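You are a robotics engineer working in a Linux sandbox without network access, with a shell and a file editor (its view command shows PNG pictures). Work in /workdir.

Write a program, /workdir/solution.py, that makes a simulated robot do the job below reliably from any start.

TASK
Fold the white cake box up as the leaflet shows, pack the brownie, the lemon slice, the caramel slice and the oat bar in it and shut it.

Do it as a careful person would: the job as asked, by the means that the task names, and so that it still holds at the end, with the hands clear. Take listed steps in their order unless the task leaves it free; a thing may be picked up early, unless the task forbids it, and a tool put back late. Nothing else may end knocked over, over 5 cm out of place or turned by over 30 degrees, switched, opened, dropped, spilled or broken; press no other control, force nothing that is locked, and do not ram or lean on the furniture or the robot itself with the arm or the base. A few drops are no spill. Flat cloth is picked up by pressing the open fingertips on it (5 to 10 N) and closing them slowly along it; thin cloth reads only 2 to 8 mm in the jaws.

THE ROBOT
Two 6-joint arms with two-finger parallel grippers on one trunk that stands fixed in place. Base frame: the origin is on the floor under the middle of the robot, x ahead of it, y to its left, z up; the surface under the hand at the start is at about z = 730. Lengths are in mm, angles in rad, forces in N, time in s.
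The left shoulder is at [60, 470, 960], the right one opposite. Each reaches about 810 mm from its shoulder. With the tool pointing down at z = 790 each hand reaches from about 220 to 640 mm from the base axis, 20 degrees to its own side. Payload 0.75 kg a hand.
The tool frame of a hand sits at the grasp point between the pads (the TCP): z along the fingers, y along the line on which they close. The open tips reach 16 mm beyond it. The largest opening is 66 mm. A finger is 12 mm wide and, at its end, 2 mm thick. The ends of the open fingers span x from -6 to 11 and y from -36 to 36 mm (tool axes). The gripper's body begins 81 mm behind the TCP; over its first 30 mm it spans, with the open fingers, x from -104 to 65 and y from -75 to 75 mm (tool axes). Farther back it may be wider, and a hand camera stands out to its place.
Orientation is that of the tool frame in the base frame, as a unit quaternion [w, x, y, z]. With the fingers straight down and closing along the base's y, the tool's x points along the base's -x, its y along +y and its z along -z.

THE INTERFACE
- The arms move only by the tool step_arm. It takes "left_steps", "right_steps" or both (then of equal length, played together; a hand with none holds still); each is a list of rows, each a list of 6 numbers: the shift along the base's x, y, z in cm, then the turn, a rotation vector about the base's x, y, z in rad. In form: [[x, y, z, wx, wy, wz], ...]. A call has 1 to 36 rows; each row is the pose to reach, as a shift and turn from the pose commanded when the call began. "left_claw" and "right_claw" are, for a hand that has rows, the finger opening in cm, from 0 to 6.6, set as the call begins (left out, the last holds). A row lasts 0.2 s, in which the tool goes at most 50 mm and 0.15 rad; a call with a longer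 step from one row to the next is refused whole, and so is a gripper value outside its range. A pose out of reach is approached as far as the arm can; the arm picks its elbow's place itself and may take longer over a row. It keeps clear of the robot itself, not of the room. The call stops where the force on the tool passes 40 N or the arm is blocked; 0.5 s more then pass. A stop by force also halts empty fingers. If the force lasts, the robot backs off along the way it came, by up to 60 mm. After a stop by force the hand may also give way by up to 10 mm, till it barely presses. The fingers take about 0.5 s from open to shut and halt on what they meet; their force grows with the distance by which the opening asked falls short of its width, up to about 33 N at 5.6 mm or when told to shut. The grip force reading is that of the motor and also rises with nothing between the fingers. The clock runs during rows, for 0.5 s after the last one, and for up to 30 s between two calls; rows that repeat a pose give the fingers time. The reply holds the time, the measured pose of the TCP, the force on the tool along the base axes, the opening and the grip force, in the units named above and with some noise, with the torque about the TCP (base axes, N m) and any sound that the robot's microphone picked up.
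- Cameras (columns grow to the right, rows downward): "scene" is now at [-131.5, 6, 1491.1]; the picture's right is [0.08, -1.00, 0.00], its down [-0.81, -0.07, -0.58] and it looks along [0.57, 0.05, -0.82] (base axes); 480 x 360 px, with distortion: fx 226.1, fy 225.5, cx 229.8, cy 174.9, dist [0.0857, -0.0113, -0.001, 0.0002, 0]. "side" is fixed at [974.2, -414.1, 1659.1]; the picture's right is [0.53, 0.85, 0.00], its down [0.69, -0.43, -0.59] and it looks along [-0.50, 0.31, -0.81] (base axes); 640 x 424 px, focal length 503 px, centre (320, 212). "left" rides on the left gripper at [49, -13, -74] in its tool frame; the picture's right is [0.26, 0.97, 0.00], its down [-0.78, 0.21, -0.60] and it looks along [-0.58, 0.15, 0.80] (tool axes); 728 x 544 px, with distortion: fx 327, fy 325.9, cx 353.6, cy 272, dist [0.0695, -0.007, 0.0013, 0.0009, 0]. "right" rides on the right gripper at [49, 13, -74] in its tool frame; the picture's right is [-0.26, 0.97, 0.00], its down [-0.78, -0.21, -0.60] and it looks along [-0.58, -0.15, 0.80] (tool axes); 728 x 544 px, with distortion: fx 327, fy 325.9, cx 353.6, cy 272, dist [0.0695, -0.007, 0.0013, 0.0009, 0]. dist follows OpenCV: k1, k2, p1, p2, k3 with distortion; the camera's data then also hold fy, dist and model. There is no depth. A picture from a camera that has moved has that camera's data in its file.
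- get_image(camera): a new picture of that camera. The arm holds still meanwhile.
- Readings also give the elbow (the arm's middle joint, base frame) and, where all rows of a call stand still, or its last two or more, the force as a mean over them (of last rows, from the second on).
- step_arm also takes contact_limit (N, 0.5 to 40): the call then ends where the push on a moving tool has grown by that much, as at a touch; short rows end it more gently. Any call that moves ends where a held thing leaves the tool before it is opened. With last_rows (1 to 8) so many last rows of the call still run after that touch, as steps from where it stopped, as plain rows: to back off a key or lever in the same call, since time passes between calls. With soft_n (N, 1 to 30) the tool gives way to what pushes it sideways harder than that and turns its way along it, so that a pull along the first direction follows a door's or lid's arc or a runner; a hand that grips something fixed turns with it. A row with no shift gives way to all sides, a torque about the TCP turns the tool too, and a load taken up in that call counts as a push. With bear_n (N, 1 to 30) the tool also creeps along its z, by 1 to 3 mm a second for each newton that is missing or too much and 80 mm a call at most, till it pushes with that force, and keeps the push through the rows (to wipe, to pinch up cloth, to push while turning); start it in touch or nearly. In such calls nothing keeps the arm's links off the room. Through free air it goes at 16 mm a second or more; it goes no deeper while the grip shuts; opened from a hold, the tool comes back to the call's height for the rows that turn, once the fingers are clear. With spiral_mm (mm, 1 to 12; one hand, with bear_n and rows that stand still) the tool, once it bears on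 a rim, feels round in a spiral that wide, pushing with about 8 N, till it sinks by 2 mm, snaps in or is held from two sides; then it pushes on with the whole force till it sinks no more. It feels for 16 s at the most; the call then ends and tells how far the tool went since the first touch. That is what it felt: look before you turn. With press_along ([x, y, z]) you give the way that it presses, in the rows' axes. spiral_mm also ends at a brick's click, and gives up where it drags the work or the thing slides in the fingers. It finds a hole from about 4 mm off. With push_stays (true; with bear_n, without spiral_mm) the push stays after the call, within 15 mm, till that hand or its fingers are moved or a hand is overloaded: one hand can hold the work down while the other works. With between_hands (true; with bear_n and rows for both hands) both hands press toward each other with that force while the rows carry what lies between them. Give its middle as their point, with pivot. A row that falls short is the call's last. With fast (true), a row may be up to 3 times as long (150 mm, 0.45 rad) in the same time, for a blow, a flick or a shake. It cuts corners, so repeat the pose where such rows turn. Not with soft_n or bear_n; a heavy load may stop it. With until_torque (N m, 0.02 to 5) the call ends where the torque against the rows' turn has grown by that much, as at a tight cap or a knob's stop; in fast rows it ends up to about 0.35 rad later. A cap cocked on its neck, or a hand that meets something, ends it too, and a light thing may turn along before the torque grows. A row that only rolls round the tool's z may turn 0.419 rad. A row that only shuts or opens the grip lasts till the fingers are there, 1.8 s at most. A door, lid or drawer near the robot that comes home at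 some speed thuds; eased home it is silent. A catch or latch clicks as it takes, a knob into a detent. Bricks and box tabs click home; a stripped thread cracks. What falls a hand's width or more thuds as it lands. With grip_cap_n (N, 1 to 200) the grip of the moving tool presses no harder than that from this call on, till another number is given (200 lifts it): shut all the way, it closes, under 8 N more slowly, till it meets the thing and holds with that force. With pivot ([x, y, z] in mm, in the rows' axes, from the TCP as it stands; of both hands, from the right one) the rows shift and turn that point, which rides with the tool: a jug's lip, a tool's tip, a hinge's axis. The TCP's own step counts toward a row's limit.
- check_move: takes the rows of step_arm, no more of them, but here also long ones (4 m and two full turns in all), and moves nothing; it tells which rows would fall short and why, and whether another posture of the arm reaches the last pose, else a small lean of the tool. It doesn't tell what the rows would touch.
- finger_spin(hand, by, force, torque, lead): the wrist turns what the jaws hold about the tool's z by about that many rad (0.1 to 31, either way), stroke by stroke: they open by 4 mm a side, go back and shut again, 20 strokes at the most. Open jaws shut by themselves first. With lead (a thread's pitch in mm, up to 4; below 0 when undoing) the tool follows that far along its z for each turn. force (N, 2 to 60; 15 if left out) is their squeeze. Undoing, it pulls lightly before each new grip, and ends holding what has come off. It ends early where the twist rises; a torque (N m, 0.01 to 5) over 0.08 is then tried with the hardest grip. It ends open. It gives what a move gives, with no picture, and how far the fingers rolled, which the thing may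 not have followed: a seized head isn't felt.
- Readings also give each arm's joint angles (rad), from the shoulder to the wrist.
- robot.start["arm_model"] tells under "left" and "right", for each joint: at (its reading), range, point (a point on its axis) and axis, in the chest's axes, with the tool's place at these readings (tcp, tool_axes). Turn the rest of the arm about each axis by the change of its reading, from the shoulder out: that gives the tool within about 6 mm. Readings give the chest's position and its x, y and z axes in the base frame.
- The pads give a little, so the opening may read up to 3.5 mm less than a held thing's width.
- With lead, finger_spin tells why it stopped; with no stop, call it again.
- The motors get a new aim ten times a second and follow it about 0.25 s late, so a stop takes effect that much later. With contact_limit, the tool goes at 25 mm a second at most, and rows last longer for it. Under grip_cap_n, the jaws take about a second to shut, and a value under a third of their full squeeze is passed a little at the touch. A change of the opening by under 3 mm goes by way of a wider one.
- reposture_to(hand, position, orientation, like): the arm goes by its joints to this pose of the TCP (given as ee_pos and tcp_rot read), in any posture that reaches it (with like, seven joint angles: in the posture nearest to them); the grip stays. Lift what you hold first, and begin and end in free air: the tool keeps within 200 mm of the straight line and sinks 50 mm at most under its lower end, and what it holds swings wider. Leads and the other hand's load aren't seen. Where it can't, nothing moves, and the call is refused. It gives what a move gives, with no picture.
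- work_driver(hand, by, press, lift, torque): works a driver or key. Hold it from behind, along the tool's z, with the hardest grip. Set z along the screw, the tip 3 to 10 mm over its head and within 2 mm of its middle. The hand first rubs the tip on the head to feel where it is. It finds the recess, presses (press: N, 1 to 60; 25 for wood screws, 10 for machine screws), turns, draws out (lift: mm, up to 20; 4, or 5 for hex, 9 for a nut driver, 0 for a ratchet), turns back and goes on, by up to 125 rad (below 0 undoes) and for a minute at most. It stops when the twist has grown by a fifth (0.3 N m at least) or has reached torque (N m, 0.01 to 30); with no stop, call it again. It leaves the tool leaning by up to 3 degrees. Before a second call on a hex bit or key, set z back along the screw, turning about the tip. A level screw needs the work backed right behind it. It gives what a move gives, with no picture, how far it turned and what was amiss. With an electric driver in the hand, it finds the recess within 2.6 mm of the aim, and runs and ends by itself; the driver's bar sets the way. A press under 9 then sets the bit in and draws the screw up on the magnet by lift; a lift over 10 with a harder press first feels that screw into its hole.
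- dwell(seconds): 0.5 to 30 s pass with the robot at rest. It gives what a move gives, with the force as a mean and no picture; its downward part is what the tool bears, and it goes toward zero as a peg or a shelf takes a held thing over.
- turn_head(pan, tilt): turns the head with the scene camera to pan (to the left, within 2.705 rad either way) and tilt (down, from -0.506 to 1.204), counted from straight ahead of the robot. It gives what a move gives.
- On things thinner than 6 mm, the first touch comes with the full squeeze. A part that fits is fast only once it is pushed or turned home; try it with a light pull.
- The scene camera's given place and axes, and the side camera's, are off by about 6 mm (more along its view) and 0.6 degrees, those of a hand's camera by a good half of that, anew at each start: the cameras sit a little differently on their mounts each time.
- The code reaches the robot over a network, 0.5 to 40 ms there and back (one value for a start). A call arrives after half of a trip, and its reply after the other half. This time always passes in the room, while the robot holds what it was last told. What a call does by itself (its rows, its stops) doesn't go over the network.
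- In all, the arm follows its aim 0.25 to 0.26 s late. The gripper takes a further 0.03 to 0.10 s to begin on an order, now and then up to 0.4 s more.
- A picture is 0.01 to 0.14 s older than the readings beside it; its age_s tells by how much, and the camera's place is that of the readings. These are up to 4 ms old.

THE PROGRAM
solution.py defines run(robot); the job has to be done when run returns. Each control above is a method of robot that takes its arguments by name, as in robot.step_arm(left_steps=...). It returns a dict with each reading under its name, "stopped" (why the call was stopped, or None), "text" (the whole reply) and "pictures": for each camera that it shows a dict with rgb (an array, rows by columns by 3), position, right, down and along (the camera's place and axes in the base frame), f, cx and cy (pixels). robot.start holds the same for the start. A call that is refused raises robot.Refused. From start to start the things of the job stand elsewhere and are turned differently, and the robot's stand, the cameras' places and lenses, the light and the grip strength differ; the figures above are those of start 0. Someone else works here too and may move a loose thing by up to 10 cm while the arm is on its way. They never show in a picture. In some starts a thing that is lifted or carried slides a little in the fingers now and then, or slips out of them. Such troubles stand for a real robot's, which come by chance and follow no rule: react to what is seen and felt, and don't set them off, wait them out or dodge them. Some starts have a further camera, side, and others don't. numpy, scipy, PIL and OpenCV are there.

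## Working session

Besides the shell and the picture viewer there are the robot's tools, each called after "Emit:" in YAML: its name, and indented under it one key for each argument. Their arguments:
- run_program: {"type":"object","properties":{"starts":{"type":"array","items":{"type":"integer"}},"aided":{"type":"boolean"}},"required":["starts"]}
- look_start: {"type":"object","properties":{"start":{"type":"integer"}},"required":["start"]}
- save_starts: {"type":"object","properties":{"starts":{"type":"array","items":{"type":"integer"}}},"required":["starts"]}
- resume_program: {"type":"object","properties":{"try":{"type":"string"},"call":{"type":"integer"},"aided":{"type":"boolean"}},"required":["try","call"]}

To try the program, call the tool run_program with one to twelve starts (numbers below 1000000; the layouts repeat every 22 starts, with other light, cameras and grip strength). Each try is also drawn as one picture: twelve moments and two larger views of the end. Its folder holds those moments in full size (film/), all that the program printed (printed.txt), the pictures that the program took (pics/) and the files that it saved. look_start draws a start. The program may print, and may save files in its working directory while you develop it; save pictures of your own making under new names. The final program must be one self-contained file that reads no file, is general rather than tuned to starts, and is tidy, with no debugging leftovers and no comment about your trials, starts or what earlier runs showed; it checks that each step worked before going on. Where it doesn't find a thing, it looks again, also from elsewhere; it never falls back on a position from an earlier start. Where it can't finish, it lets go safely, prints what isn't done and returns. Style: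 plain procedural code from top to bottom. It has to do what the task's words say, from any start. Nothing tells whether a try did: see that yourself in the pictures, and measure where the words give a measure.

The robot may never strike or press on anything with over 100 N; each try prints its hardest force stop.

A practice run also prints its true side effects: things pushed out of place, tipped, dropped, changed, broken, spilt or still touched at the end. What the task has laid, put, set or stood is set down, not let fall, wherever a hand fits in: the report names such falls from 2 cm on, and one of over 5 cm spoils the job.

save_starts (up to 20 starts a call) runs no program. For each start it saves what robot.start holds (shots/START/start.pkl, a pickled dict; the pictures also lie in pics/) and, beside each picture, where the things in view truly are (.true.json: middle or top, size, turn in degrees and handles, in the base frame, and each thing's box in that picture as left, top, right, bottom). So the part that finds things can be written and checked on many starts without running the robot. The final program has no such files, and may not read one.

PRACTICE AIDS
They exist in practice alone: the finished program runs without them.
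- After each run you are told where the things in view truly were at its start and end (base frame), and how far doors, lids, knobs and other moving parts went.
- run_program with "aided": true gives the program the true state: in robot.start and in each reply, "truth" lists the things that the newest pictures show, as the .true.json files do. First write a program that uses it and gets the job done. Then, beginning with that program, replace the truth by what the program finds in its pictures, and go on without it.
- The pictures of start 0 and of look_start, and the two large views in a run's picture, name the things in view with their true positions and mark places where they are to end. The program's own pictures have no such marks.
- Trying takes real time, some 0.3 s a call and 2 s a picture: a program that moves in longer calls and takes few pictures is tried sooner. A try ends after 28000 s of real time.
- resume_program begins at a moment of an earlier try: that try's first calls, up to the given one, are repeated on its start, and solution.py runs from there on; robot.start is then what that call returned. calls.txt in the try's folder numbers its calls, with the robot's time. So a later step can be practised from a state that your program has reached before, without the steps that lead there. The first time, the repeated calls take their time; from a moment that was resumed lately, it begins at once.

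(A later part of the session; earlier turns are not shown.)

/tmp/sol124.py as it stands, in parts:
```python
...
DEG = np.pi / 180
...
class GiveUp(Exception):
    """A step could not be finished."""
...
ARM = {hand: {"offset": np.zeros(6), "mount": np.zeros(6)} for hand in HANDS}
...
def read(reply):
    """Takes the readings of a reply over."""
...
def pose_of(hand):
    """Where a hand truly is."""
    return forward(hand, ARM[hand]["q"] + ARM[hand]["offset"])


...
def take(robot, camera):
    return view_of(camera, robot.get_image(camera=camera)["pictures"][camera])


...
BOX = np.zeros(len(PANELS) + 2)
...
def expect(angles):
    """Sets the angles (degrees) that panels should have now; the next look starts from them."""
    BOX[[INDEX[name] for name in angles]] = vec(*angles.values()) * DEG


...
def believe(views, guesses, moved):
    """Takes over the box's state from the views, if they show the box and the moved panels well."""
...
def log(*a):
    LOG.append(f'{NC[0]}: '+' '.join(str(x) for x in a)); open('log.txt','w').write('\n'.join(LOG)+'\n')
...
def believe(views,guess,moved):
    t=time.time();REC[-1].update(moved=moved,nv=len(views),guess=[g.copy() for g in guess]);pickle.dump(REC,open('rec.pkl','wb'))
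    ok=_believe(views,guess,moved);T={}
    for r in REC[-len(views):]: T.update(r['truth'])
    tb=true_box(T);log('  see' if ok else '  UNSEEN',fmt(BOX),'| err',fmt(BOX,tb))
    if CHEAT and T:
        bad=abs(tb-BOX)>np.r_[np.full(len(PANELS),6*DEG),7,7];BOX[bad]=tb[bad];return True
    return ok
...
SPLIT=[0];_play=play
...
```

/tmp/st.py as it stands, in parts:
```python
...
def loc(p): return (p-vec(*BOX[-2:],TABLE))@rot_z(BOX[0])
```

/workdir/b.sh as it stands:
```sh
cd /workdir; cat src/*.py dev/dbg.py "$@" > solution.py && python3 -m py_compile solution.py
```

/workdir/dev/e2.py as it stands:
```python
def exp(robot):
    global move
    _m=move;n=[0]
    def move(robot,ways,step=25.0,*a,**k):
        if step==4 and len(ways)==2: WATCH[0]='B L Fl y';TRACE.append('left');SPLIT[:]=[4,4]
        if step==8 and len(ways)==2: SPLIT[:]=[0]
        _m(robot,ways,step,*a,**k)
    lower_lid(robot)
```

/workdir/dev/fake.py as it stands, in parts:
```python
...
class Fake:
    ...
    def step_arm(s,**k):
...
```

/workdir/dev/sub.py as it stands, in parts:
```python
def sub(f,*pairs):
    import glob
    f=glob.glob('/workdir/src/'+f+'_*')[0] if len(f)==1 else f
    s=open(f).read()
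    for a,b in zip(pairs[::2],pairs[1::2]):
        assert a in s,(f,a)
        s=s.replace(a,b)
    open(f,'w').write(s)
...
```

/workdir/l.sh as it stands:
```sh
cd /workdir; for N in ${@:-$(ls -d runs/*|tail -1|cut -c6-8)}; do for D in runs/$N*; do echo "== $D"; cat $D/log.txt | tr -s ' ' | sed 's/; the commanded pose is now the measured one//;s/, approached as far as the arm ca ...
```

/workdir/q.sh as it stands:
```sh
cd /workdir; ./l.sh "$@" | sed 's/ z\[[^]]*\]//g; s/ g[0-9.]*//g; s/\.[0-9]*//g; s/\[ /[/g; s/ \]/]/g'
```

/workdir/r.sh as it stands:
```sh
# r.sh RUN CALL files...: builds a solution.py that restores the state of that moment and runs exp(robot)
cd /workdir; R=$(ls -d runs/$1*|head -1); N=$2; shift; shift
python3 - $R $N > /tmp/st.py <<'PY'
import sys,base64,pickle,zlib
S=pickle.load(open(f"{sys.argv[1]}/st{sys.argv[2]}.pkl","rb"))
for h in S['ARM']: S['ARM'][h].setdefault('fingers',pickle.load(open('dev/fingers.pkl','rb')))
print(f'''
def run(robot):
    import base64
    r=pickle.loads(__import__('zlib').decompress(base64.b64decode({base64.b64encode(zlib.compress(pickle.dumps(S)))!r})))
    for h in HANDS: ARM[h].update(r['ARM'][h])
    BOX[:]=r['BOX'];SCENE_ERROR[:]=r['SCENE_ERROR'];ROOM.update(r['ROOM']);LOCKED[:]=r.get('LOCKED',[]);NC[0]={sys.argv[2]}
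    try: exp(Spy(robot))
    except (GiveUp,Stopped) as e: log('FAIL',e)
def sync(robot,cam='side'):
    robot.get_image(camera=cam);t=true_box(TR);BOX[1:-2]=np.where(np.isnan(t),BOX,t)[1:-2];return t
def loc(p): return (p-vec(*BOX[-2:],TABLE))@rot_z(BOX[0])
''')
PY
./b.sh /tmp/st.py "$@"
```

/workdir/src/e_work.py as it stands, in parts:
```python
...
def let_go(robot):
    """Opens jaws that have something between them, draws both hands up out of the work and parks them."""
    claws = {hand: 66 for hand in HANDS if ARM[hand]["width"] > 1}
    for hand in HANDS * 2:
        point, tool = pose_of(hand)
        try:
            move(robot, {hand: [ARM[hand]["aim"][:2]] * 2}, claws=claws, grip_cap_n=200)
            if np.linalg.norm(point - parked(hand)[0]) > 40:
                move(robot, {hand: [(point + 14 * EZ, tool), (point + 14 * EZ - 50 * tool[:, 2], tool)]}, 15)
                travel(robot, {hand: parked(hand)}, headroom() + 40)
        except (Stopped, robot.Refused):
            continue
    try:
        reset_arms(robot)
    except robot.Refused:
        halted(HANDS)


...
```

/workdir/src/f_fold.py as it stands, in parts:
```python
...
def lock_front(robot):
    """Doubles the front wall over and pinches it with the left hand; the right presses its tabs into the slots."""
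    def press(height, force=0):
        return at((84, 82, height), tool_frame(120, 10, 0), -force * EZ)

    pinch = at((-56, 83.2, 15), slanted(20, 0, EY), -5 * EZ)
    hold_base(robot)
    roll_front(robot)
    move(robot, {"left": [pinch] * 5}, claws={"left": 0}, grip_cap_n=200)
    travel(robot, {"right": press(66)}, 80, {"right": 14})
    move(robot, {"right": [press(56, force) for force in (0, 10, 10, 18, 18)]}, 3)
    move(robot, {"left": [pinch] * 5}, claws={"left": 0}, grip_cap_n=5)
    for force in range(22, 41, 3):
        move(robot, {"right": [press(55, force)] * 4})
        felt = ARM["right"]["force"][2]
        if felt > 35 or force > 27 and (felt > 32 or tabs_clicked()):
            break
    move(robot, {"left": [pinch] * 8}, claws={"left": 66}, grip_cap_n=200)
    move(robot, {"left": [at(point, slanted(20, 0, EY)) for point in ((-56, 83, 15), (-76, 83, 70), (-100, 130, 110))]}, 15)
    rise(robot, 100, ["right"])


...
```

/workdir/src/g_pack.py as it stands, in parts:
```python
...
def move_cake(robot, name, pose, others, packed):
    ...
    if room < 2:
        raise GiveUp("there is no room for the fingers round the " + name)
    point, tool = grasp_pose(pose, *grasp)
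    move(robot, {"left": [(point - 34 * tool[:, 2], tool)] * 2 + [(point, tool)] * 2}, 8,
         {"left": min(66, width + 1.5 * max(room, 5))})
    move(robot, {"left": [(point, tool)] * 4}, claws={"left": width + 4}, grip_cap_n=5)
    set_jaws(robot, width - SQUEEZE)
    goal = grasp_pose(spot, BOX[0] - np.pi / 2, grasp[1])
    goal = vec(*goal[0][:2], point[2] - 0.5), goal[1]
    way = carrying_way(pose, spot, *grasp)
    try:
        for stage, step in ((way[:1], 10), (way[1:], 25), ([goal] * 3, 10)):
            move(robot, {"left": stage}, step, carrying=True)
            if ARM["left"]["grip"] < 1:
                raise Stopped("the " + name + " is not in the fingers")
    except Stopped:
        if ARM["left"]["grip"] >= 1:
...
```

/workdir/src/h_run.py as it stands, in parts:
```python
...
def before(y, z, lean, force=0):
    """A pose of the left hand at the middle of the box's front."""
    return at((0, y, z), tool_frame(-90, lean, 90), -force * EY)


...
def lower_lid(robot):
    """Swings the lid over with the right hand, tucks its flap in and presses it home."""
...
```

Emit:
resume_program:
  try: "150_start239"
  call: 399
  aided: true

```text
start 239: the program ran to its end; ended at 1107 s after 1 calls; force stops 0; side effects: lemon slice is still touched; picture: runs/152_start239/film.png
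truly, at the start (base frame, mm): white cake box middle [393.0, -79.0, 731.0], turned -157.0 degrees; brownie middle [345.0, 219.0, 746.0], turned -89.0 degrees; white cake box inside top [393.0, -80.0, 733.0], turned -157.0 degrees; lemon slice middle [418.0, 222.0, 744.0], turned -94.0 degrees; caramel slice middle [490.0, 221.0, 745.0], turned -96.0 degrees; oat bar middle [561.0, 211.0, 745.0], turned -90.0 degrees; white cake box right front ear middle [231.0, -26.0, 731.0], turned to -0.0 degrees (shut 90.0, open 0.0); white cake box right side middle [276.0, -129.0, 731.0], turned to 0.0 degrees (shut 90.0, open 0.0); white cake box front wall middle [348.0, 24.0, 731.0], turned to -0.0 degrees (shut 90.0, open 0.0); white cake box wall top middle [337.0, 51.0, 731.0], turned to -0.0 degrees (shut 90.0, open 0.0); white cake box inner wall middle [325.0, 77.0, 731.0], turned to -0.0 degrees (shut 90.0, open 0.0); chimney biscuit middle [518.0, 478.0, 766.0], turned -90.0 degrees; white cake box right back ear middle [320.0, -232.0, 731.0], turned to 0.0 degrees (shut 90.0, open 0.0); white cake box back wall middle [437.0, -182.0, 731.0], turned to -0.0 degrees (shut 90.0, open 0.0); forked tree biscuit middle [566.0, 478.0, 776.0], turned -90.0 degrees; white cake box left front ear middle [464.0, 75.0, 731.0], turned to -0.0 degrees (shut 90.0, open 0.0)
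truly, at the end (base frame, mm): white cake box middle [382.0, -47.0, 731.0], turned 179.0 degrees; brownie middle [346.0, 219.0, 746.0], turned -89.0 degrees; white cake box inside top [382.0, -49.0, 733.0], turned 179.0 degrees; lemon slice middle [387.0, -10.0, 803.0], turned -91.0 degrees; caramel slice middle [386.0, -90.0, 744.0], turned -91.0 degrees; oat bar middle [332.0, -16.0, 744.0], turned -91.0 degrees; white cake box wall top middle [384.0, 37.0, 783.0], turned to 90.1 degrees (shut 90.0, open 0.0); white cake box inner wall middle [384.0, 33.0, 757.0], turned to 89.1 degrees (shut 90.0, open 0.0); white cake box front wall middle [384.0, 40.0, 757.0], turned to 89.4 degrees (shut 90.0, open 0.0); white cake box left side middle [484.0, -49.0, 757.0], turned to 89.3 degrees (shut 90.0, open 0.0); white cake box right side middle [280.0, -45.0, 757.0], turned to 89.3 degrees (shut 90.0, open 0.0); white cake box left back ear middle [454.0, -133.0, 757.0], turned to 88.0 degrees (shut 90.0, open 0.0); white cake box right back ear middle [307.0, -129.0, 757.0], turned to 88.9 degrees (shut 90.0, open 0.0); white cake box back wall middle [380.0, -156.0, 743.0], turned to 26.7 degrees (shut 90.0, open 0.0); white cake box lid flap middle [376.0, -328.0, 844.0], turned to 61.3 degrees (shut 90.0, open 0.0); white cake box lid middle [378.0, -253.0, 789.0], turned to -1.8 degrees (shut 90.0, open 0.0)
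truly, parts that move: white cake box right front ear turns from 90 (shut) to 0 (open) degrees: -0 at the start, -0 to -0 on the way, -0 at the end; white cake box right side turns from 90 (shut) to 0 (open) degrees: 0 at the start, 0 to 89.3 on the way, 89.3 at the end; white cake box front wall turns from 90 (shut) to 0 (open) degrees: -0 at the start, -0 to 89.4 on the way, 89.4 at the end; white cake box wall top turns from 90 (shut) to 0 (open) degrees: -0 at the start, -0 to 90.1 on the way, 90.1 at the end; white cake box inner wall turns from 90 (shut) to 0 (open) degrees: -0 at the start, -0 to 89.1 on the way, 89.1 at the end; white cake box right back ear turns from 90 (shut) to 0 (open) degrees: 0 at the start, 0 to 88.9 on the way, 88.9 at the end; white cake box back wall turns from 90 (shut) to 0 (open) degrees: -0 at the start, -0 to 26.7 on the way, 26.7 at the end; white cake box left front ear turns from 90 (shut) to 0 (open) degrees: -0 at the start, -0 to -0 on the way, -0 at the end
```

```bash
cd /workdir; cat runs/152*/log.txt
```

```text
0: time_s: 1107.4
left_ee_pos: [385.4, -15.0, 815.9]
left_tcp_rot: [0.0, 0.713, 0.701, -0.018]
left_wrist_force: [-7.6, 11.4, 0.3]
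left_torque: [0.02, -0.05, -0.12]
left_width: 31.6
left_grip_force: 4.6
left_joint angles: [0.967, 1.021, 0.0, 0.717, 0.037, 1.396, -0.628]
left_elbow: [222.1, 235.8, 1065.4]
right_ee_pos: [377.2, -397.0, 988.5]
right_tcp_rot: [-0.012, 0.054, 0.998, 0.039]
right_wrist_force: [0.9, 0.3, -0.2]
right_torque: [-0.01, 0.0, -0.02]
right_width: 66.0
right_grip_force: 0.1
right_joint angles: [0.176, -0.079, 0.0, 1.906, 0.084, 1.321, 0.262]
right_elbow: [99.0, -464.4, 1265.3]
left joints allow a turn about the tool's z of: [2.443, -3.665]
chest position: [0.2, 0.2, 960.1]
ch
0: [385.1 -11.4 799.8]
0: [{'name': 'brownie', 'centre': [346.0, 219.0, 746.0], 'size': [52.0, 42.0, 24.0], 'yaw': -89.0, 'tilt': 0, 'foot_top_z': [734.0, 758.0]}, {'name': 'lemon slice', 'centre': [387.0, -10.0, 803.0], 'size': [64.0, 38.0, 21.0], 'yaw': -91.0, 'tilt': 0, 'foot_top_z': [793.0, 814.0]}, {'name': 'caramel slice', 'centre': [386.0, -90.0, 744.0], 'size': [64.0, 38.0, 22.0], 'yaw': -91.0, 'tilt': 0, 'foot_top_z': [733.0, 755.0]}, {'name': 'oat bar', 'centre': [332.0, -16.0, 744.0], 'size': [75.0, 38.0, 22.0], 'yaw': -91.0, 'tilt': 0, 'foot_top_z': [733.0, 755.0]}]
```

```bash
cd /workdir; cat > dev/probe.py <<'E'
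def run(robot):
    ARM['left']['offset'][:]=[-0.01034292,0.00779368,-0.00984565,0.03890887,0.01007834,-0.01806546]
    def go(rows):
        r=robot.step_arm(left_steps=[[0,0,z/10,0,0,0] for z in rows]);read(r)
        t=[t for t in robot.get_image(camera='left')['truth'] if t['name']=='lemon slice']
        log(pose_of('left')[0],r['left_width'],r['left_grip_force'],r['left_wrist_force'],r['stopped'],[(a['centre'],a['tilt']) for a in t])
    go([-10,-20,-30,-40,-50,-58])
    for i in range(9): go([-1.5,-1.5])
E
./b.sh dev/probe.py
```

```text
(no output)
```

Emit:
resume_program:
  try: "150_start239"
  call: 399
  aided: true

```text
start 239: the program ran to its end; ended at 1118 s after 20 calls; force stops 0; side effects: lemon slice is still touched; picture: runs/153_start239/film.png
truly, at the start (base frame, mm): white cake box middle [393.0, -79.0, 731.0], turned -157.0 degrees; brownie middle [345.0, 219.0, 746.0], turned -89.0 degrees; white cake box inside top [393.0, -80.0, 733.0], turned -157.0 degrees; lemon slice middle [418.0, 222.0, 744.0], turned -94.0 degrees; caramel slice middle [490.0, 221.0, 745.0], turned -96.0 degrees; oat bar middle [561.0, 211.0, 745.0], turned -90.0 degrees; white cake box right front ear middle [231.0, -26.0, 731.0], turned to -0.0 degrees (shut 90.0, open 0.0); white cake box right side middle [276.0, -129.0, 731.0], turned to 0.0 degrees (shut 90.0, open 0.0); white cake box front wall middle [348.0, 24.0, 731.0], turned to -0.0 degrees (shut 90.0, open 0.0); white cake box wall top middle [337.0, 51.0, 731.0], turned to -0.0 degrees (shut 90.0, open 0.0); white cake box inner wall middle [325.0, 77.0, 731.0], turned to -0.0 degrees (shut 90.0, open 0.0); chimney biscuit middle [518.0, 478.0, 766.0], turned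 -90.0 degrees; white cake box right back ear middle [320.0, -232.0, 731.0], turned to 0.0 degrees (shut 90.0, open 0.0); white cake box back wall middle [437.0, -182.0, 731.0], turned to -0.0 degrees (shut 90.0, open 0.0); forked tree biscuit middle [566.0, 478.0, 776.0], turned -90.0 degrees; white cake box left front ear middle [464.0, 75.0, 731.0], turned to -0.0 degrees (shut 90.0, open 0.0)
truly, at the end (base frame, mm): white cake box middle [382.0, -47.0, 731.0], turned 179.0 degrees; brownie middle [346.0, 219.0, 746.0], turned -89.0 degrees; white cake box inside top [382.0, -49.0, 733.0], turned 179.0 degrees; lemon slice middle [388.0, -11.0, 743.0], turned -91.0 degrees; caramel slice middle [386.0, -90.0, 744.0], turned -91.0 degrees; oat bar middle [332.0, -16.0, 744.0], turned -91.0 degrees; white cake box inner wall middle [384.0, 33.0, 757.0], turned to 89.2 degrees (shut 90.0, open 0.0); white cake box front wall middle [384.0, 40.0, 757.0], turned to 89.4 degrees (shut 90.0, open 0.0); white cake box wall top middle [384.0, 37.0, 783.0], turned to 90.0 degrees (shut 90.0, open 0.0); white cake box left side middle [484.0, -49.0, 757.0], turned to 89.3 degrees (shut 90.0, open 0.0); white cake box right side middle [280.0, -45.0, 757.0], turned to 89.3 degrees (shut 90.0, open 0.0); white cake box left back ear middle [454.0, -133.0, 757.0], turned to 88.0 degrees (shut 90.0, open 0.0); white cake box right back ear middle [307.0, -129.0, 757.0], turned to 88.9 degrees (shut 90.0, open 0.0); white cake box back wall middle [380.0, -157.0, 743.0], turned to 26.7 degrees (shut 90.0, open 0.0); white cake box lid flap middle [376.0, -328.0, 844.0], turned to 61.3 degrees (shut 90.0, open 0.0); white cake box lid middle [378.0, -253.0, 789.0], turned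 to -1.8 degrees (shut 90.0, open 0.0)
truly, parts that move: white cake box right front ear turns from 90 (shut) to 0 (open) degrees: -0 at the start, -0 to -0 on the way, -0 at the end; white cake box right side turns from 90 (shut) to 0 (open) degrees: 0 at the start, 0 to 89.3 on the way, 89.3 at the end; white cake box front wall turns from 90 (shut) to 0 (open) degrees: -0 at the start, -0 to 89.4 on the way, 89.4 at the end; white cake box wall top turns from 90 (shut) to 0 (open) degrees: -0 at the start, -0 to 90.1 on the way, 90 at the end; white cake box inner wall turns from 90 (shut) to 0 (open) degrees: -0 at the start, -0 to 89.2 on the way, 89.2 at the end; white cake box right back ear turns from 90 (shut) to 0 (open) degrees: 0 at the start, 0 to 88.9 on the way, 88.9 at the end; white cake box back wall turns from 90 (shut) to 0 (open) degrees: -0 at the start, -0 to 26.7 on the way, 26.7 at the end; white cake box left front ear turns from 90 (shut) to 0 (open) degrees: -0 at the start, -0 to -0 on the way, -0 at the end
```

```bash
cd /workdir; cat runs/153*/log.txt
```

```text
0: [387.1 -11.3 744.8] 31.6 4.8 [-0.8, 0.5, 2.3] None [([388.0, -11.0, 750.0], 0)]
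0: [387.2 -11.2 742.5] 31.6 4.8 [-1.7, 2.3, 2.4] None [([387.0, -11.0, 748.0], 0)]
0: [387.5 -11.9 742. ] 31.6 4.6 [0.4, -0.2, 2.0] None [([388.0, -12.0, 747.0], 1)]
0: [386.7 -10.7 738. ] 31.6 4.5 [-5.7, 8.6, 2.4] None [([387.0, -11.0, 744.0], 0)]
0: [386.8 -10.9 737.9] 31.6 5.1 [-0.4, 2.5, 4.5] None [([387.0, -11.0, 743.0], 0)]
0: [386.8 -11.  737.8] 31.7 4.9 [-1.1, 2.8, 4.9] None [([387.0, -11.0, 743.0], 0)]
0: [386.9 -11.1 737.7] 31.7 5.3 [-2.4, 5.2, 5.5] None [([387.0, -11.0, 743.0], 0)]
0: [387.1 -11.5 737.6] 31.8 4.0 [-4.3, 6.7, 6.2] None [([387.0, -11.0, 743.0], 0)]
0: [387.1 -12.2 736.7] 31.7 5.2 [-2.9, 4.7, 6.0] None [([387.0, -11.0, 743.0], 0)]
0: [387.3 -12.4 733.7] 31.7 4.6 [-6.4, 10.2, 6.7] None [([388.0, -11.0, 743.0], 0)]
```

```bash
cd /workdir; cat > dev/probe.py <<'E'
def run(robot):
    ARM['left']['offset'][:]=[-0.01034292,0.00779368,-0.00984565,0.03890887,0.01007834,-0.01806546]
    read(robot.start)
    log(robot.start['text'][:330])
    log(pose_of('left')[0])
    r=robot.get_image(camera='left')
    log([t for t in r['truth'] if t['name']=='lemon slice'])
E
./b.sh dev/probe.py
```

```text
(no output)
```

Emit:
resume_program:
  try: "150_start239"
  call: 400
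  aided: true

```text
start 239: the program ran to its end; ended at 1111 s after 1 calls; force stops 0; side effects: lemon slice broken; lemon slice is still touched; picture: runs/154_start239/film.png
truly, at the start (base frame, mm): white cake box middle [393.0, -79.0, 731.0], turned -157.0 degrees; brownie middle [345.0, 219.0, 746.0], turned -89.0 degrees; white cake box inside top [393.0, -80.0, 733.0], turned -157.0 degrees; lemon slice middle [418.0, 222.0, 744.0], turned -94.0 degrees; caramel slice middle [490.0, 221.0, 745.0], turned -96.0 degrees; oat bar middle [561.0, 211.0, 745.0], turned -90.0 degrees; white cake box right front ear middle [231.0, -26.0, 731.0], turned to -0.0 degrees (shut 90.0, open 0.0); white cake box right side middle [276.0, -129.0, 731.0], turned to 0.0 degrees (shut 90.0, open 0.0); white cake box front wall middle [348.0, 24.0, 731.0], turned to -0.0 degrees (shut 90.0, open 0.0); white cake box wall top middle [337.0, 51.0, 731.0], turned to -0.0 degrees (shut 90.0, open 0.0); white cake box inner wall middle [325.0, 77.0, 731.0], turned to -0.0 degrees (shut 90.0, open 0.0); chimney biscuit middle [518.0, 478.0, 766.0], turned -90.0 degrees; white cake box right back ear middle [320.0, -232.0, 731.0], turned to 0.0 degrees (shut 90.0, open 0.0); white cake box back wall middle [437.0, -182.0, 731.0], turned to -0.0 degrees (shut 90.0, open 0.0); forked tree biscuit middle [566.0, 478.0, 776.0], turned -90.0 degrees; white cake box left front ear middle [464.0, 75.0, 731.0], turned to -0.0 degrees (shut 90.0, open 0.0)
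truly, at the end (base frame, mm): white cake box middle [382.0, -47.0, 731.0], turned 179.0 degrees; brownie middle [346.0, 219.0, 746.0], turned -89.0 degrees; white cake box inside top [382.0, -49.0, 733.0], turned 179.0 degrees; lemon slice middle [385.0, -8.0, 743.0], turned -91.0 degrees; caramel slice middle [386.0, -90.0, 744.0], turned -91.0 degrees; oat bar middle [332.0, -16.0, 744.0], turned -91.0 degrees; white cake box inner wall middle [384.0, 33.0, 757.0], turned to 89.2 degrees (shut 90.0, open 0.0); white cake box front wall middle [384.0, 40.0, 757.0], turned to 89.4 degrees (shut 90.0, open 0.0); white cake box wall top middle [384.0, 37.0, 783.0], turned to 90.0 degrees (shut 90.0, open 0.0); white cake box left side middle [484.0, -49.0, 757.0], turned to 89.3 degrees (shut 90.0, open 0.0); white cake box right side middle [280.0, -45.0, 757.0], turned to 89.3 degrees (shut 90.0, open 0.0); white cake box left back ear middle [454.0, -133.0, 757.0], turned to 88.0 degrees (shut 90.0, open 0.0); white cake box right back ear middle [307.0, -129.0, 757.0], turned to 88.9 degrees (shut 90.0, open 0.0); white cake box back wall middle [380.0, -156.0, 743.0], turned to 26.7 degrees (shut 90.0, open 0.0); white cake box lid flap middle [376.0, -328.0, 844.0], turned to 61.3 degrees (shut 90.0, open 0.0); white cake box lid middle [378.0, -253.0, 789.0], turned to -1.8 degrees (shut 90.0, open 0.0)
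truly, parts that move: white cake box right front ear turns from 90 (shut) to 0 (open) degrees: -0 at the start, -0 to -0 on the way, -0 at the end; white cake box right side turns from 90 (shut) to 0 (open) degrees: 0 at the start, 0 to 89.3 on the way, 89.3 at the end; white cake box front wall turns from 90 (shut) to 0 (open) degrees: -0 at the start, -0 to 89.4 on the way, 89.4 at the end; white cake box wall top turns from 90 (shut) to 0 (open) degrees: -0 at the start, -0 to 90.1 on the way, 90 at the end; white cake box inner wall turns from 90 (shut) to 0 (open) degrees: -0 at the start, -0 to 89.2 on the way, 89.2 at the end; white cake box right back ear turns from 90 (shut) to 0 (open) degrees: 0 at the start, 0 to 88.9 on the way, 88.9 at the end; white cake box back wall turns from 90 (shut) to 0 (open) degrees: -0 at the start, -0 to 26.7 on the way, 26.7 at the end; white cake box left front ear turns from 90 (shut) to 0 (open) degrees: -0 at the start, -0 to -0 on the way, -0 at the end
```

```bash
cd /workdir; cat runs/154*/log.txt
```

```text
0: time_s: 1110.7
left_ee_pos: [384.3, -15.1, 754.0]
left_tcp_rot: [-0.003, 0.709, 0.705, -0.018]
left_wrist_force: [1.9, -3.3, 0.0]
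left_mean force: [-2.93, 4.78, 3.49]
left_torque: [0.05, 0.06, 0.02]
left_width: 31.5
left_grip_force: 0.2
left_joint angles: [0.969, 1.114, 0.0, 0.745, 0.038, 1.283, -0.62]
left_elbow: [229.4, 224.9,
0: [385.   -9.4 736.2]
0: [{'name': 'lemon slice', 'centre': [385.0, -8.0, 743.0], 'size': [64.0, 38.0, 21.0], 'yaw': -91.0, 'tilt': 0, 'foot_top_z': [733.0, 754.0]}]
```

```bash
cd /workdir; for s in 235 240; do grep -n -A40 ': pack' runs/150_start$s/log.txt | cut -d: -f2- | sed 's/F=90.*B=/B=/; s/Sn=.*x=/x=/' | cut -c1-170; done; grep -h -B1 -A1 'left the tool' runs/14[0-9]_*/log.txt | grep -A1 move_cake | cut -c1-100
```

```text
323: pack
   see th=-0 B=24 L=-1 Fl=61 x=380 y=-46 | err T-6 I+6 y+5
 move_cake oat bar
 STOP stopped in row 8 (left hand): the held thing left the tool; the commanded pose is now the measured one
   see th=-0 B=24 L=-0 Fl=62 x=380 y=-46 | err T-6 I+6 y+5
 move_cake oat bar
   see th=-0 B=24 L=-1 Fl=62 x=380 y=-46 | err T-6 I+6 Fl+3 y+5
 move_cake caramel slice
   see th=-0 B=24 L=-1 Fl=63 x=380 y=-46 | err T-6 I+6 Fl+3 y+5
 move_cake lemon slice
   see th=-0 B=24 L=-1 Fl=64 x=380 y=-46 | err T-6 I+6 Fl+4 y+5
 move_cake brownie
   see th=-0 B=24 L=-1 Fl=63 x=380 y=-46 | err T-6 I+6 Fl+4 y+5
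   cake err brownie [-2.8  7.9 85.8] 100
 shut
 lower_lid
   see th=-0 B=92 L=86 Fl=71 x=382 y=-46 | err T-6 I+6 L-7 Fl-17 x+3
   see th=-0 B=92 L=87 Fl=71 x=380 y=-47 | err T-6 I+6 B+3 L-6 Fl-17
 The box is folded, packed and shut.
342: pack
   see th=-1 B=26 L=-2 Fl=62 x=380 y=-43 | err 
 move_cake oat bar
   see th=-1 B=26 L=-2 Fl=64 x=380 y=-42 | err Ebn-3
 move_cake caramel slice
   see th=-1 B=25 L=-1 Fl=64 x=380 y=-40 | err Ebn-5
 move_cake lemon slice
   see th=-1 B=25 L=-1 Fl=64 x=380 y=-41 | err Ebn-4
 move_cake brownie
   see th=-1 B=25 L=-1 Fl=64 x=380 y=-41 | err Ebn-4
   cake err brownie [-2.3 -7.9 89.1] 110
 move_cake brownie
   see th=-2 B=26 L=-1 Fl=64 x=381 y=-41 | err Ebn-4
 shut
 lower_lid
   see th=-2 B=52 L=55 Fl=23 x=383 y=-43 | err 
 lower_lid
 STOP stopped in row 14 (right hand): the force on the tool passed its limit at 40 N (the readings are from after the stop); the commanded pose is now the m
   see th=8 B=76 L=34 Fl=24 x=411 y=-44 | err B+23 L-20 x+3 y-23
 lower_lid
   UNSEEN th=8 B=90 L=91 Fl=89 x=411 y=-44 | err B+38 L+36 Fl+66 Ebf+3 Wf+3 x+21 y-110
   UNSEEN th=8 B=90 L=91 Fl=89 x=411 y=-44 | err B+38 L+36 Fl+66 Ebf+3 Wf+3 x+21 y-110
 Not finished: the box can't be made out. Not done: shutting the lid.
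385: move_cake caramel slice
392: STOP stopped in row 6 (left hand): the held thing left the tool; the commanded pose is now the 
```

```bash
cd /workdir; cat dev/sub.py; python3 - <<'E'
import sys;sys.path.insert(0,'dev')
from sub import *
sub('g','grip_cap_n=5)','grip_cap_n=4)','point[2] - 0.5), goal[1]','pose_of("left")[0][2] + 2.5), goal[1]')
sub('e','''            move(robot, {hand: [ARM[hand]["aim"][:2]] * 2}, claws=claws, grip_cap_n=200)
''','''            move(robot, {hand: [ARM[hand]["aim"][:2]] * 2}, claws=claws)
            move(robot, {hand: [ARM[hand]["aim"][:2]]}, grip_cap_n=200)
''')
E
grep -n -A12 'def hold_front' src/f_fold.py; sed -n 418,445p runs/150_start240/calls.txt | tr '\n' ';'; ls runs/150_start240/film; ./r.sh 150_start240 418 dev/e2.py
```

```text
def sub(f,*pairs):
    import glob
    f=glob.glob('/workdir/src/'+f+'_*')[0] if len(f)==1 else f
    s=open(f).read()
    for a,b in zip(pairs[::2],pairs[1::2]):
        assert a in s,(f,a)
        s=s.replace(a,b)
    open(f,'w').write(s)
def fn(f,name,new):
    """replaces a top-level function"""
    import glob,re
    f=glob.glob('/workdir/src/'+f+'_*')[0]
    s=open(f).read();m=re.search(r'^def '+name+r'\(.*?(?=^\S|\Z)',s[:],re.S|re.M) 
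    i=s.index('def '+name+'(');m=re.search(r'\n\n\n|\n*\Z',s[i:]);j=i+m.start()
    open(f,'w').write(s[:i]+new.strip('\n')+s[j:] if new.strip() else s[:i]+s[j:].lstrip('\n'))
254:def hold_front(robot):
255-    hold(robot, "left", vec(0, 76, 54), tool_frame(-90, 50, 90), 13)
256-
257-
258-def fold_lid(robot):
259-    """Folds the lid's wings and flap in."""
260-    travel(robot, {hand: parked(hand) for hand in HANDS}, 130)
261-    tray = find_tray(take(robot, "scene"))
262-    ROOM["tray"] = ROOM["tray"] if tray is None else tray
263-    place, holder = beside_tray() + vec(26, -8, 0), (vec(-20, -55, BOARD), tool_frame(-70, 38, 90), 18)
264-    bring_box(robot, place, 10)
265-    for name in ("near wing", "far wing", "flap"):
266-        fold_panel(robot, name, place, holder)
418 1141.5 s get_image;419 1149.0 s step_arm;420 1150.3 s step_arm;421 1154.3 s step_arm;422 1159.9 s step_arm;423 1160.8 s step_arm;424 1165.8 s step_arm;425 1169.1 s step_arm;426 1175.3 s step_arm;427 1177.2 s step_arm;428 1179.6 s step_arm;429 1181.9 s step_arm;430 1192.5 s dwell;431 1198.2 s step_arm;432 1208.7 s dwell;433 1213.1 s step_arm;434 1213.1 s get_image;435 1219.4 s step_arm;436 1219.4 s get_image;437 1224.9 s step_arm;438 1230.2 s step_arm;439 1230.3 s get_image;440 1235.7 s step_arm;441 1241.0 s step_arm;442 1241.1 s get_image;443 1246.5 s step_arm;444 1275.8 s step_arm;445 1277.1 s step_arm;00_0s.png
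01_56s.png
02_111s.png
03_149s.png
04_246s.png
05_399s.png
06_628s.png
07_810s.png
08_979s.png
09_1149s.png
10_1315s.png
11_1554s.png
```

Emit:
resume_program:
  try: "150_start240"
  call: 418
  aided: true

```text
start 240: the program ran to its end; ended at 1202 s after 32 calls; force stops 0; side effects: none; picture: runs/155_start240/film.png
truly, at the start (base frame, mm): white cake box middle [418.0, -88.0, 731.0], turned 173.0 degrees; brownie middle [426.0, 234.0, 746.0], turned -83.0 degrees; white cake box inside top [418.0, -89.0, 733.0], turned 173.0 degrees; lemon slice middle [497.0, 246.0, 744.0], turned -88.0 degrees; caramel slice middle [569.0, 253.0, 745.0], turned -90.0 degrees; oat bar middle [641.0, 250.0, 745.0], turned -84.0 degrees; white cake box right side middle [292.0, -73.0, 731.0], turned to 0.0 degrees (shut 90.0, open 0.0); white cake box right front ear middle [305.0, 39.0, 731.0], turned to -0.0 degrees (shut 90.0, open 0.0); white cake box right back ear middle [279.0, -184.0, 731.0], turned to 0.0 degrees (shut 90.0, open 0.0); white cake box front wall middle [431.0, 24.0, 731.0], turned to -0.0 degrees (shut 90.0, open 0.0); white cake box back wall middle [405.0, -199.0, 731.0], turned to -0.0 degrees (shut 90.0, open 0.0); white cake box wall top middle [434.0, 53.0, 731.0], turned to -0.0 degrees (shut 90.0, open 0.0); white cake box inner wall middle [437.0, 81.0, 731.0], turned to -0.0 degrees (shut 90.0, open 0.0); small steel tray middle [533.0, 245.0, 735.0], turned -86.0 degrees; white cake box right lid wing middle [277.0, -296.0, 731.0], turned to 0.0 degrees (shut 90.0, open 0.0); chimney biscuit middle [518.0, 478.0, 766.0], turned -90.0 degrees
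truly, at the end (base frame, mm): white cake box middle [383.0, -40.0, 731.0], turned 179.0 degrees; brownie middle [438.0, 1.0, 745.0], turned -91.0 degrees; white cake box inside top [383.0, -42.0, 733.0], turned 179.0 degrees; lemon slice middle [384.0, -2.0, 743.0], turned -90.0 degrees; caramel slice middle [386.0, -85.0, 744.0], turned -91.0 degrees; oat bar middle [332.0, -9.0, 744.0], turned -90.0 degrees; white cake box wall top middle [385.0, 43.0, 783.0], turned to 85.7 degrees (shut 90.0, open 0.0); white cake box front wall middle [385.0, 46.0, 757.0], turned to 89.5 degrees (shut 90.0, open 0.0); white cake box inner wall middle [385.0, 39.0, 758.0], turned to 93.4 degrees (shut 90.0, open 0.0); white cake box lid flap middle [382.0, -95.0, 944.0], turned to 22.9 degrees (shut 90.0, open 0.0); white cake box left front ear middle [457.0, 42.0, 757.0], turned to 89.6 degrees (shut 90.0, open 0.0); white cake box lid middle [381.0, -133.0, 850.0], turned to 54.8 degrees (shut 90.0, open 0.0); white cake box left lid wing middle [478.0, -115.0, 847.0], turned to 91.1 degrees (shut 90.0, open 0.0); white cake box right lid wing middle [285.0, -111.0, 847.0], turned to 90.4 degrees (shut 90.0, open 0.0); white cake box left side middle [485.0, -42.0, 757.0], turned to 89.1 degrees (shut 90.0, open 0.0); white cake box right side middle [281.0, -38.0, 757.0], turned to 89.1 degrees (shut 90.0, open 0.0)
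truly, parts that move: white cake box right side turns from 90 (shut) to 0 (open) degrees: 0 at the start, 0 to 147.9 on the way, 89.1 at the end; white cake box right front ear turns from 90 (shut) to 0 (open) degrees: -0 at the start, -27.8 to 149.1 on the way, 89.6 at the end; white cake box right back ear turns from 90 (shut) to 0 (open) degrees: 0 at the start, -27.8 to 151.4 on the way, 90.1 at the end; white cake box front wall turns from 90 (shut) to 0 (open) degrees: -0 at the start, -0.1 to 90.6 on the way, 89.5 at the end; white cake box back wall turns from 90 (shut) to 0 (open) degrees: -0 at the start, -1.1 to 90.6 on the way, 90.5 at the end; white cake box wall top turns from 90 (shut) to 0 (open) degrees: -0 at the start, -0.3 to 87.5 on the way, 85.7 at the end; white cake box inner wall turns from 90 (shut) to 0 (open) degrees: -0 at the start, -0 to 131.6 on the way, 93.4 at the end; white cake box right lid wing turns from 90 (shut) to 0 (open) degrees: 0 at the start, 0 to 161.8 on the way, 90.4 at the end
```

```bash
cd /workdir; ./q.sh 155
```

```text
== runs/155_start240
426: l [385 68 90] w0 F[-5 6 0]
427: B90 L69 Fl61 y-41 l:w0 r:w65
428: l [384 53 90] w0 F[-5 7 1]
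429: B90 L69 Fl61 y-41 l:w0 r:w65
430: l [383 41 81] w0 F[-5 7 1]
431: B90 L73 Fl73 y-41 l:w0 r:w65
432: l [384 31 82] w0 F[0 4 -3]
433: B87 L81 Fl67 y-41 l:w0 r:w65
434: l [378 20 97] w0 F[0 -1 -4]
435: B90 L80 Fl62 y-41 l:w0 r:w65
436: l [374 17 92] w0 F[6 -7 -2]
437: B90 L82 Fl61 y-41 l:w0 r:w65
438: l [374 17 81] w0 F[0 -0 2]
439: B90 L83 Fl60 y-41 l:w0 r:w65
440: l [372 20 71] w0 F[0 0 2]
441: B90 L83 Fl57 y-41 l:w0 r:w66
442: l [372 23 66] w0 F[1 -1 3]
443: B90 L85 Fl45 y-41 l:w0 r:w66
444: l [383 98 66] w0 F[5 -5 -4]
445: B90 L86 Fl43 y-41 l:w0 r:w66
446: l [383 98 66] w0 F[5 -3 -3]
447: B90 L88 Fl6 y-41 r:w65
448: l [383 99 67] w0 F[3 -2 -2]
449: l [383 99 67] w0 F[2 -2 -2]
450: L55 Fl23 y-40 r:w66
```

```bash
cd /workdir; cat > dev/e2.py <<'E'
def tuck_flap(robot):
    WATCH[0]='';SPLIT[:]=[0]
    move(robot, {"left": [before(76, 54, 50), before(78, 60, 50), before(125, 70, 50), before(125, 90, 10)]}, 15)
    log(ARM['right']['offset']/DEG,loc(ARM['right']['aim'][0]),ARM['right']['aim'][1][:2,2]/DEG,loc(pose_of('right')[0]))
    expect({'back':90,'lid':60,"near back ear": 90, "far back ear": 90})
    believe([take(robot,'left')],[BOX],{'lid':(45,80)})
    take(robot,'right');take(robot,'scene');robot.get_image(camera='side')
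    raise GiveUp('x')
def exp(robot):
    global move
    _m=move;n=[0]
    def move(robot,ways,step=25.0,*a,**k):
        if step==8: WATCH[0]='B L Fl y';TRACE.append('right');SPLIT[:]=[3,3]
        _m(robot,ways,step,*a,**k)
    lower_lid(robot)
E
./r.sh 150_start240 418 dev/e2.py
```

```text
(no output)
```

Emit:
resume_program:
  try: "150_start240"
  call: 418
  aided: true

```text
start 240: the program ran to its end; ended at 1173 s after 26 calls; force stops 0; side effects: bake box lid is still touched; picture: runs/156_start240/film.png
truly, at the start (base frame, mm): white cake box middle [418.0, -88.0, 731.0], turned 173.0 degrees; brownie middle [426.0, 234.0, 746.0], turned -83.0 degrees; white cake box inside top [418.0, -89.0, 733.0], turned 173.0 degrees; lemon slice middle [497.0, 246.0, 744.0], turned -88.0 degrees; caramel slice middle [569.0, 253.0, 745.0], turned -90.0 degrees; oat bar middle [641.0, 250.0, 745.0], turned -84.0 degrees; white cake box right side middle [292.0, -73.0, 731.0], turned to 0.0 degrees (shut 90.0, open 0.0); white cake box right front ear middle [305.0, 39.0, 731.0], turned to -0.0 degrees (shut 90.0, open 0.0); white cake box right back ear middle [279.0, -184.0, 731.0], turned to 0.0 degrees (shut 90.0, open 0.0); white cake box front wall middle [431.0, 24.0, 731.0], turned to -0.0 degrees (shut 90.0, open 0.0); white cake box back wall middle [405.0, -199.0, 731.0], turned to -0.0 degrees (shut 90.0, open 0.0); white cake box wall top middle [434.0, 53.0, 731.0], turned to -0.0 degrees (shut 90.0, open 0.0); white cake box inner wall middle [437.0, 81.0, 731.0], turned to -0.0 degrees (shut 90.0, open 0.0); small steel tray middle [533.0, 245.0, 735.0], turned -86.0 degrees; white cake box right lid wing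 middle [277.0, -296.0, 731.0], turned to 0.0 degrees (shut 90.0, open 0.0); chimney biscuit middle [518.0, 478.0, 766.0], turned -90.0 degrees
truly, at the end (base frame, mm): white cake box middle [383.0, -42.0, 731.0], turned 179.0 degrees; brownie middle [438.0, 0.0, 745.0], turned -91.0 degrees; oat bar middle [332.0, -11.0, 744.0], turned -90.0 degrees; white cake box lid middle [383.0, -54.0, 816.0], turned to 64.9 degrees (shut 90.0, open 0.0); white cake box lid flap middle [385.0, 37.0, 838.0], turned to 61.5 degrees (shut 90.0, open 0.0); white cake box back wall middle [381.0, -128.0, 757.0], turned to 90.5 degrees (shut 90.0, open 0.0); white cake box wall top middle [385.0, 42.0, 783.0], turned to 85.9 degrees (shut 90.0, open 0.0); white cake box front wall middle [385.0, 45.0, 757.0], turned to 89.4 degrees (shut 90.0, open 0.0); white cake box left lid wing middle [480.0, -45.0, 800.0], turned to 91.1 degrees (shut 90.0, open 0.0); white cake box right lid wing middle [286.0, -40.0, 800.0], turned to 90.4 degrees (shut 90.0, open 0.0); white cake box left side middle [485.0, -44.0, 757.0], turned to 89.0 degrees (shut 90.0, open 0.0); white cake box right side middle [281.0, -40.0, 757.0], turned to 89.1 degrees (shut 90.0, open 0.0); small steel tray middle [533.0, 245.0, 735.0], turned -86.0 degrees; cake box leaflet middle [750.0, -73.0, 863.0], turned -103.0 degrees; chimney biscuit middle [518.0, 478.0, 766.0], turned -90.0 degrees; forked tree biscuit middle [566.0, 478.0, 776.0], turned -90.0 degrees
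truly, parts that move: white cake box right side turns from 90 (shut) to 0 (open) degrees: 0 at the start, 0 to 89.1 on the way, 89.1 at the end; white cake box right front ear turns from 90 (shut) to 0 (open) degrees: -0 at the start, -0 to -0 on the way, -0 at the end; white cake box right back ear turns from 90 (shut) to 0 (open) degrees: 0 at the start, 0 to 90.1 on the way, 90.1 at the end; white cake box front wall turns from 90 (shut) to 0 (open) degrees: -0 at the start, -0 to 90.2 on the way, 89.4 at the end; white cake box back wall turns from 90 (shut) to 0 (open) degrees: -0 at the start, -0 to 90.5 on the way, 90.5 at the end; white cake box wall top turns from 90 (shut) to 0 (open) degrees: -0 at the start, -0 to 85.9 on the way, 85.9 at the end; white cake box inner wall turns from 90 (shut) to 0 (open) degrees: -0 at the start, -0 to 93.3 on the way, 93.3 at the end; white cake box right lid wing turns from 90 (shut) to 0 (open) degrees: 0 at the start, 0 to 90.4 on the way, 90.4 at the end
```

```bash
cd /workdir; ./l.sh 156; ls runs/156*/pics | tail
```

```text
== runs/156_start240
424: r [ 379.4 -138.1 142.6] w65.7 g0.1 F[-6.2 -3.6 1.9] z[ 1.5 48.5]
425: B90 L7 Fl62 y-42 r:w66
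426: r [ 380.6 -126.1 133.5] w65.8 g0.4 F[-6. -4.1 2.8] z[ 1.4 46.3]
427: B90 L13 Fl62 y-42 r:w66
428: r [ 382.1 -116.2 122.7] w65.8 g0.4 F[-5.1 -4.5 3.1] z[ 1.7 43.7]
429: B90 L21 Fl62 y-42 r:w66
430: r [ 381.6 -108.6 110.3] w65.8 g0.2 F[-4.5 -4. 2.5] z[ 1.5 41. ]
431: B90 L30 Fl62 y-42 r:w66
432: r [ 381.6 -104.1 98.7] w65.8 g0.4 F[-5.1 -4.9 3.2] z[ 1.3 37.9]
433: B90 L38 Fl62 y-42 r:w66
434: r [ 381.7 -100.1 85.3] w65.8 g0.8 F[-4.6 -4.6 4.1] z[ 1.4 33.8]
435: B90 L48 Fl62 y-42 r:w66
436: r [381.3 -93.6 75.3] w65.4 g0.0 F[-5.5 -7.6 14.5] z[ 0.9 28.5]
437: B90 L60 Fl62 y-42 r:w65
438: r [381.2 -93.4 75.1] w65.4 g0.1 F[ 1.1 -2.8 16.3] z[ 0.9 28.5]
439: B90 L61 Fl62 y-42 r:w65
440: r [381.1 -93.2 74.9] w65.0 g0.0 F[ 2.1 -0.4 15.4] z[ 1.1 28.5]
440: [ 1.1 0.7 -1. -3.6 1.5 0.9] [ 0. -52.6 73.7] [ 0.8 28.6] [ 1.1 -51.9 74.9]
441: UNSEEN th=-2 F=90 T=86 I=94 B=90 L=60 Fl=64 Sn=90 Efn=90 Ebn=90 Wn=91 Sf=88 Eff=90 Ebf=90 Wf=91 x=381 y=-41 | err L-5 Fl+3
444: FAIL x
495_scene.json
495_scene.png
497_left.json
497_left.png
498_right.json
498_right.png
499_scene.json
499_scene.png
500_side.json
500_side.png
```

```bash
cd /workdir; python3 -c "
from PIL import Image
d='runs/156_start240/pics/'
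im=Image.new('RGB',(1456,544))
im.paste(Image.open(d+'497_left.png'),(0,0));im.paste(Image.open(d+'499_scene.png').crop((160,110,360,260)).resize((728,544),Image.BICUBIC),(728,0));im.save('/tmp/s.png')"; sed -n 1,75p src/b_see.py
```

```text
# ---------------------------------------------------------------- the cameras

# How far the scene camera is shifted and turned from where it is said to be.
SCENE_ERROR = np.zeros(6)


def stated_pose(picture):
    axes = np.transpose([picture["right"], picture["down"], picture["along"]])
    return np.array(picture["position"], float), Rotation.from_matrix(axes).as_matrix()


def seat_cameras(start):
    """Notes where each hand's camera is said to sit on its tool."""
    for hand in HANDS:
        position, axes = stated_pose(start["pictures"][hand])
        point, tool = forward(hand, ARM[hand]["q"])
        ARM[hand]["seat"] = tool.T @ (position - point), tool.T @ axes


def view_of(camera, picture):
    """A picture with its camera's true pose, how much card each pixel shows and what the hands hide."""
    position, axes = stated_pose(picture)
    rgb = gaussian_filter(np.asarray(picture["rgb"], np.float32), (0.7, 0.7, 0))
    view = {"camera": camera, "rgb": rgb, "position": position, "axes": axes,
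            "focal": vec(picture["f"], picture.get("fy", picture["f"])),
            "centre": vec(picture["cx"], picture["cy"]), "dist": picture.get("dist", np.zeros(5))}
    if camera in HANDS:
        view["seat"] = ARM[camera]["seat"]
        tool = axes @ view["seat"][1].T
        view["q"] = inverse(camera, position - tool @ view["seat"][0], tool)
        view["position"], view["axes"] = camera_pose(view, ARM[camera]["offset"], ARM[camera]["mount"])
    else:
        view = nudged(view, SCENE_ERROR)
    light = rgb.max(axis=2) / np.percentile(rgb.max(axis=2), 97)
    blueness = rgb[..., 2] / (rgb[..., 0] + 1)
    wooden = (abs(blueness - 0.53) < 0.14) & (abs(rgb[..., 1] / (rgb[..., 0] + 1) - 0.78) < 0.1) & (light > 0.4)
    view["wood"] = np.median(np.vstack([rgb[wooden], (80, 64, 44)]), axis=0)
    wood = view["wood"][2] / view["wood"][0]
    card = rgb[..., 2] - wood * rgb[..., 0]
    view["card"] = card / ((1 - wood) * np.percentile(rgb[..., 1], 97))
    view["grey"] = np.clip((blueness / wood - 1.2) / 0.5, 0, 1)
    size = 9 if camera in HANDS else 3
    dark = cv2.morphologyEx((light < 0.3).astype(np.uint8), cv2.MORPH_OPEN, np.ones((size, size)))
    view["hidden"] = cv2.dilate(dark, np.ones((size, size)))
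    return view


def take(robot, camera):
    return view_of(camera, robot.get_image(camera=camera)["pictures"][camera])


def camera_pose(view, offset, mount):
    point, tool = forward(view["camera"], view["q"] + offset)
    return point + tool @ (view["seat"][0] + mount[:3]), tool @ rot(mount[3:]) @ view["seat"][1]


def nudged(view, change):
    return dict(view, position=view["position"] + change[:3], axes=rot(change[3:]) @ view["axes"])


def project(view, points):
    """The pixels at which points show; those behind the camera fall far outside the picture."""
    local = (points - view["position"]) @ view["axes"]
    flat = np.clip(local[..., :2] / np.maximum(local[..., 2:], 1e-3), -1.7, 1.7)
    x, y = flat[..., 0], flat[..., 1]
    k1, k2, p1, p2, k3 = view["dist"]
    r = x * x + y * y
    gain = 1 + r * (k1 + r * (k2 + r * k3))
    return view["centre"] + view["focal"] * np.stack([x * gain + 2 * p1 * x * y + p2 * (r + 2 * x * x),
                                                      y * gain + p1 * (r + 2 * y * y) + 2 * p2 * x * y], -1)


def sample(image, pixels, outside=0.0):
    return map_coordinates(image, [pixels[..., 1], pixels[..., 0]], order=1, cval=outside)
```

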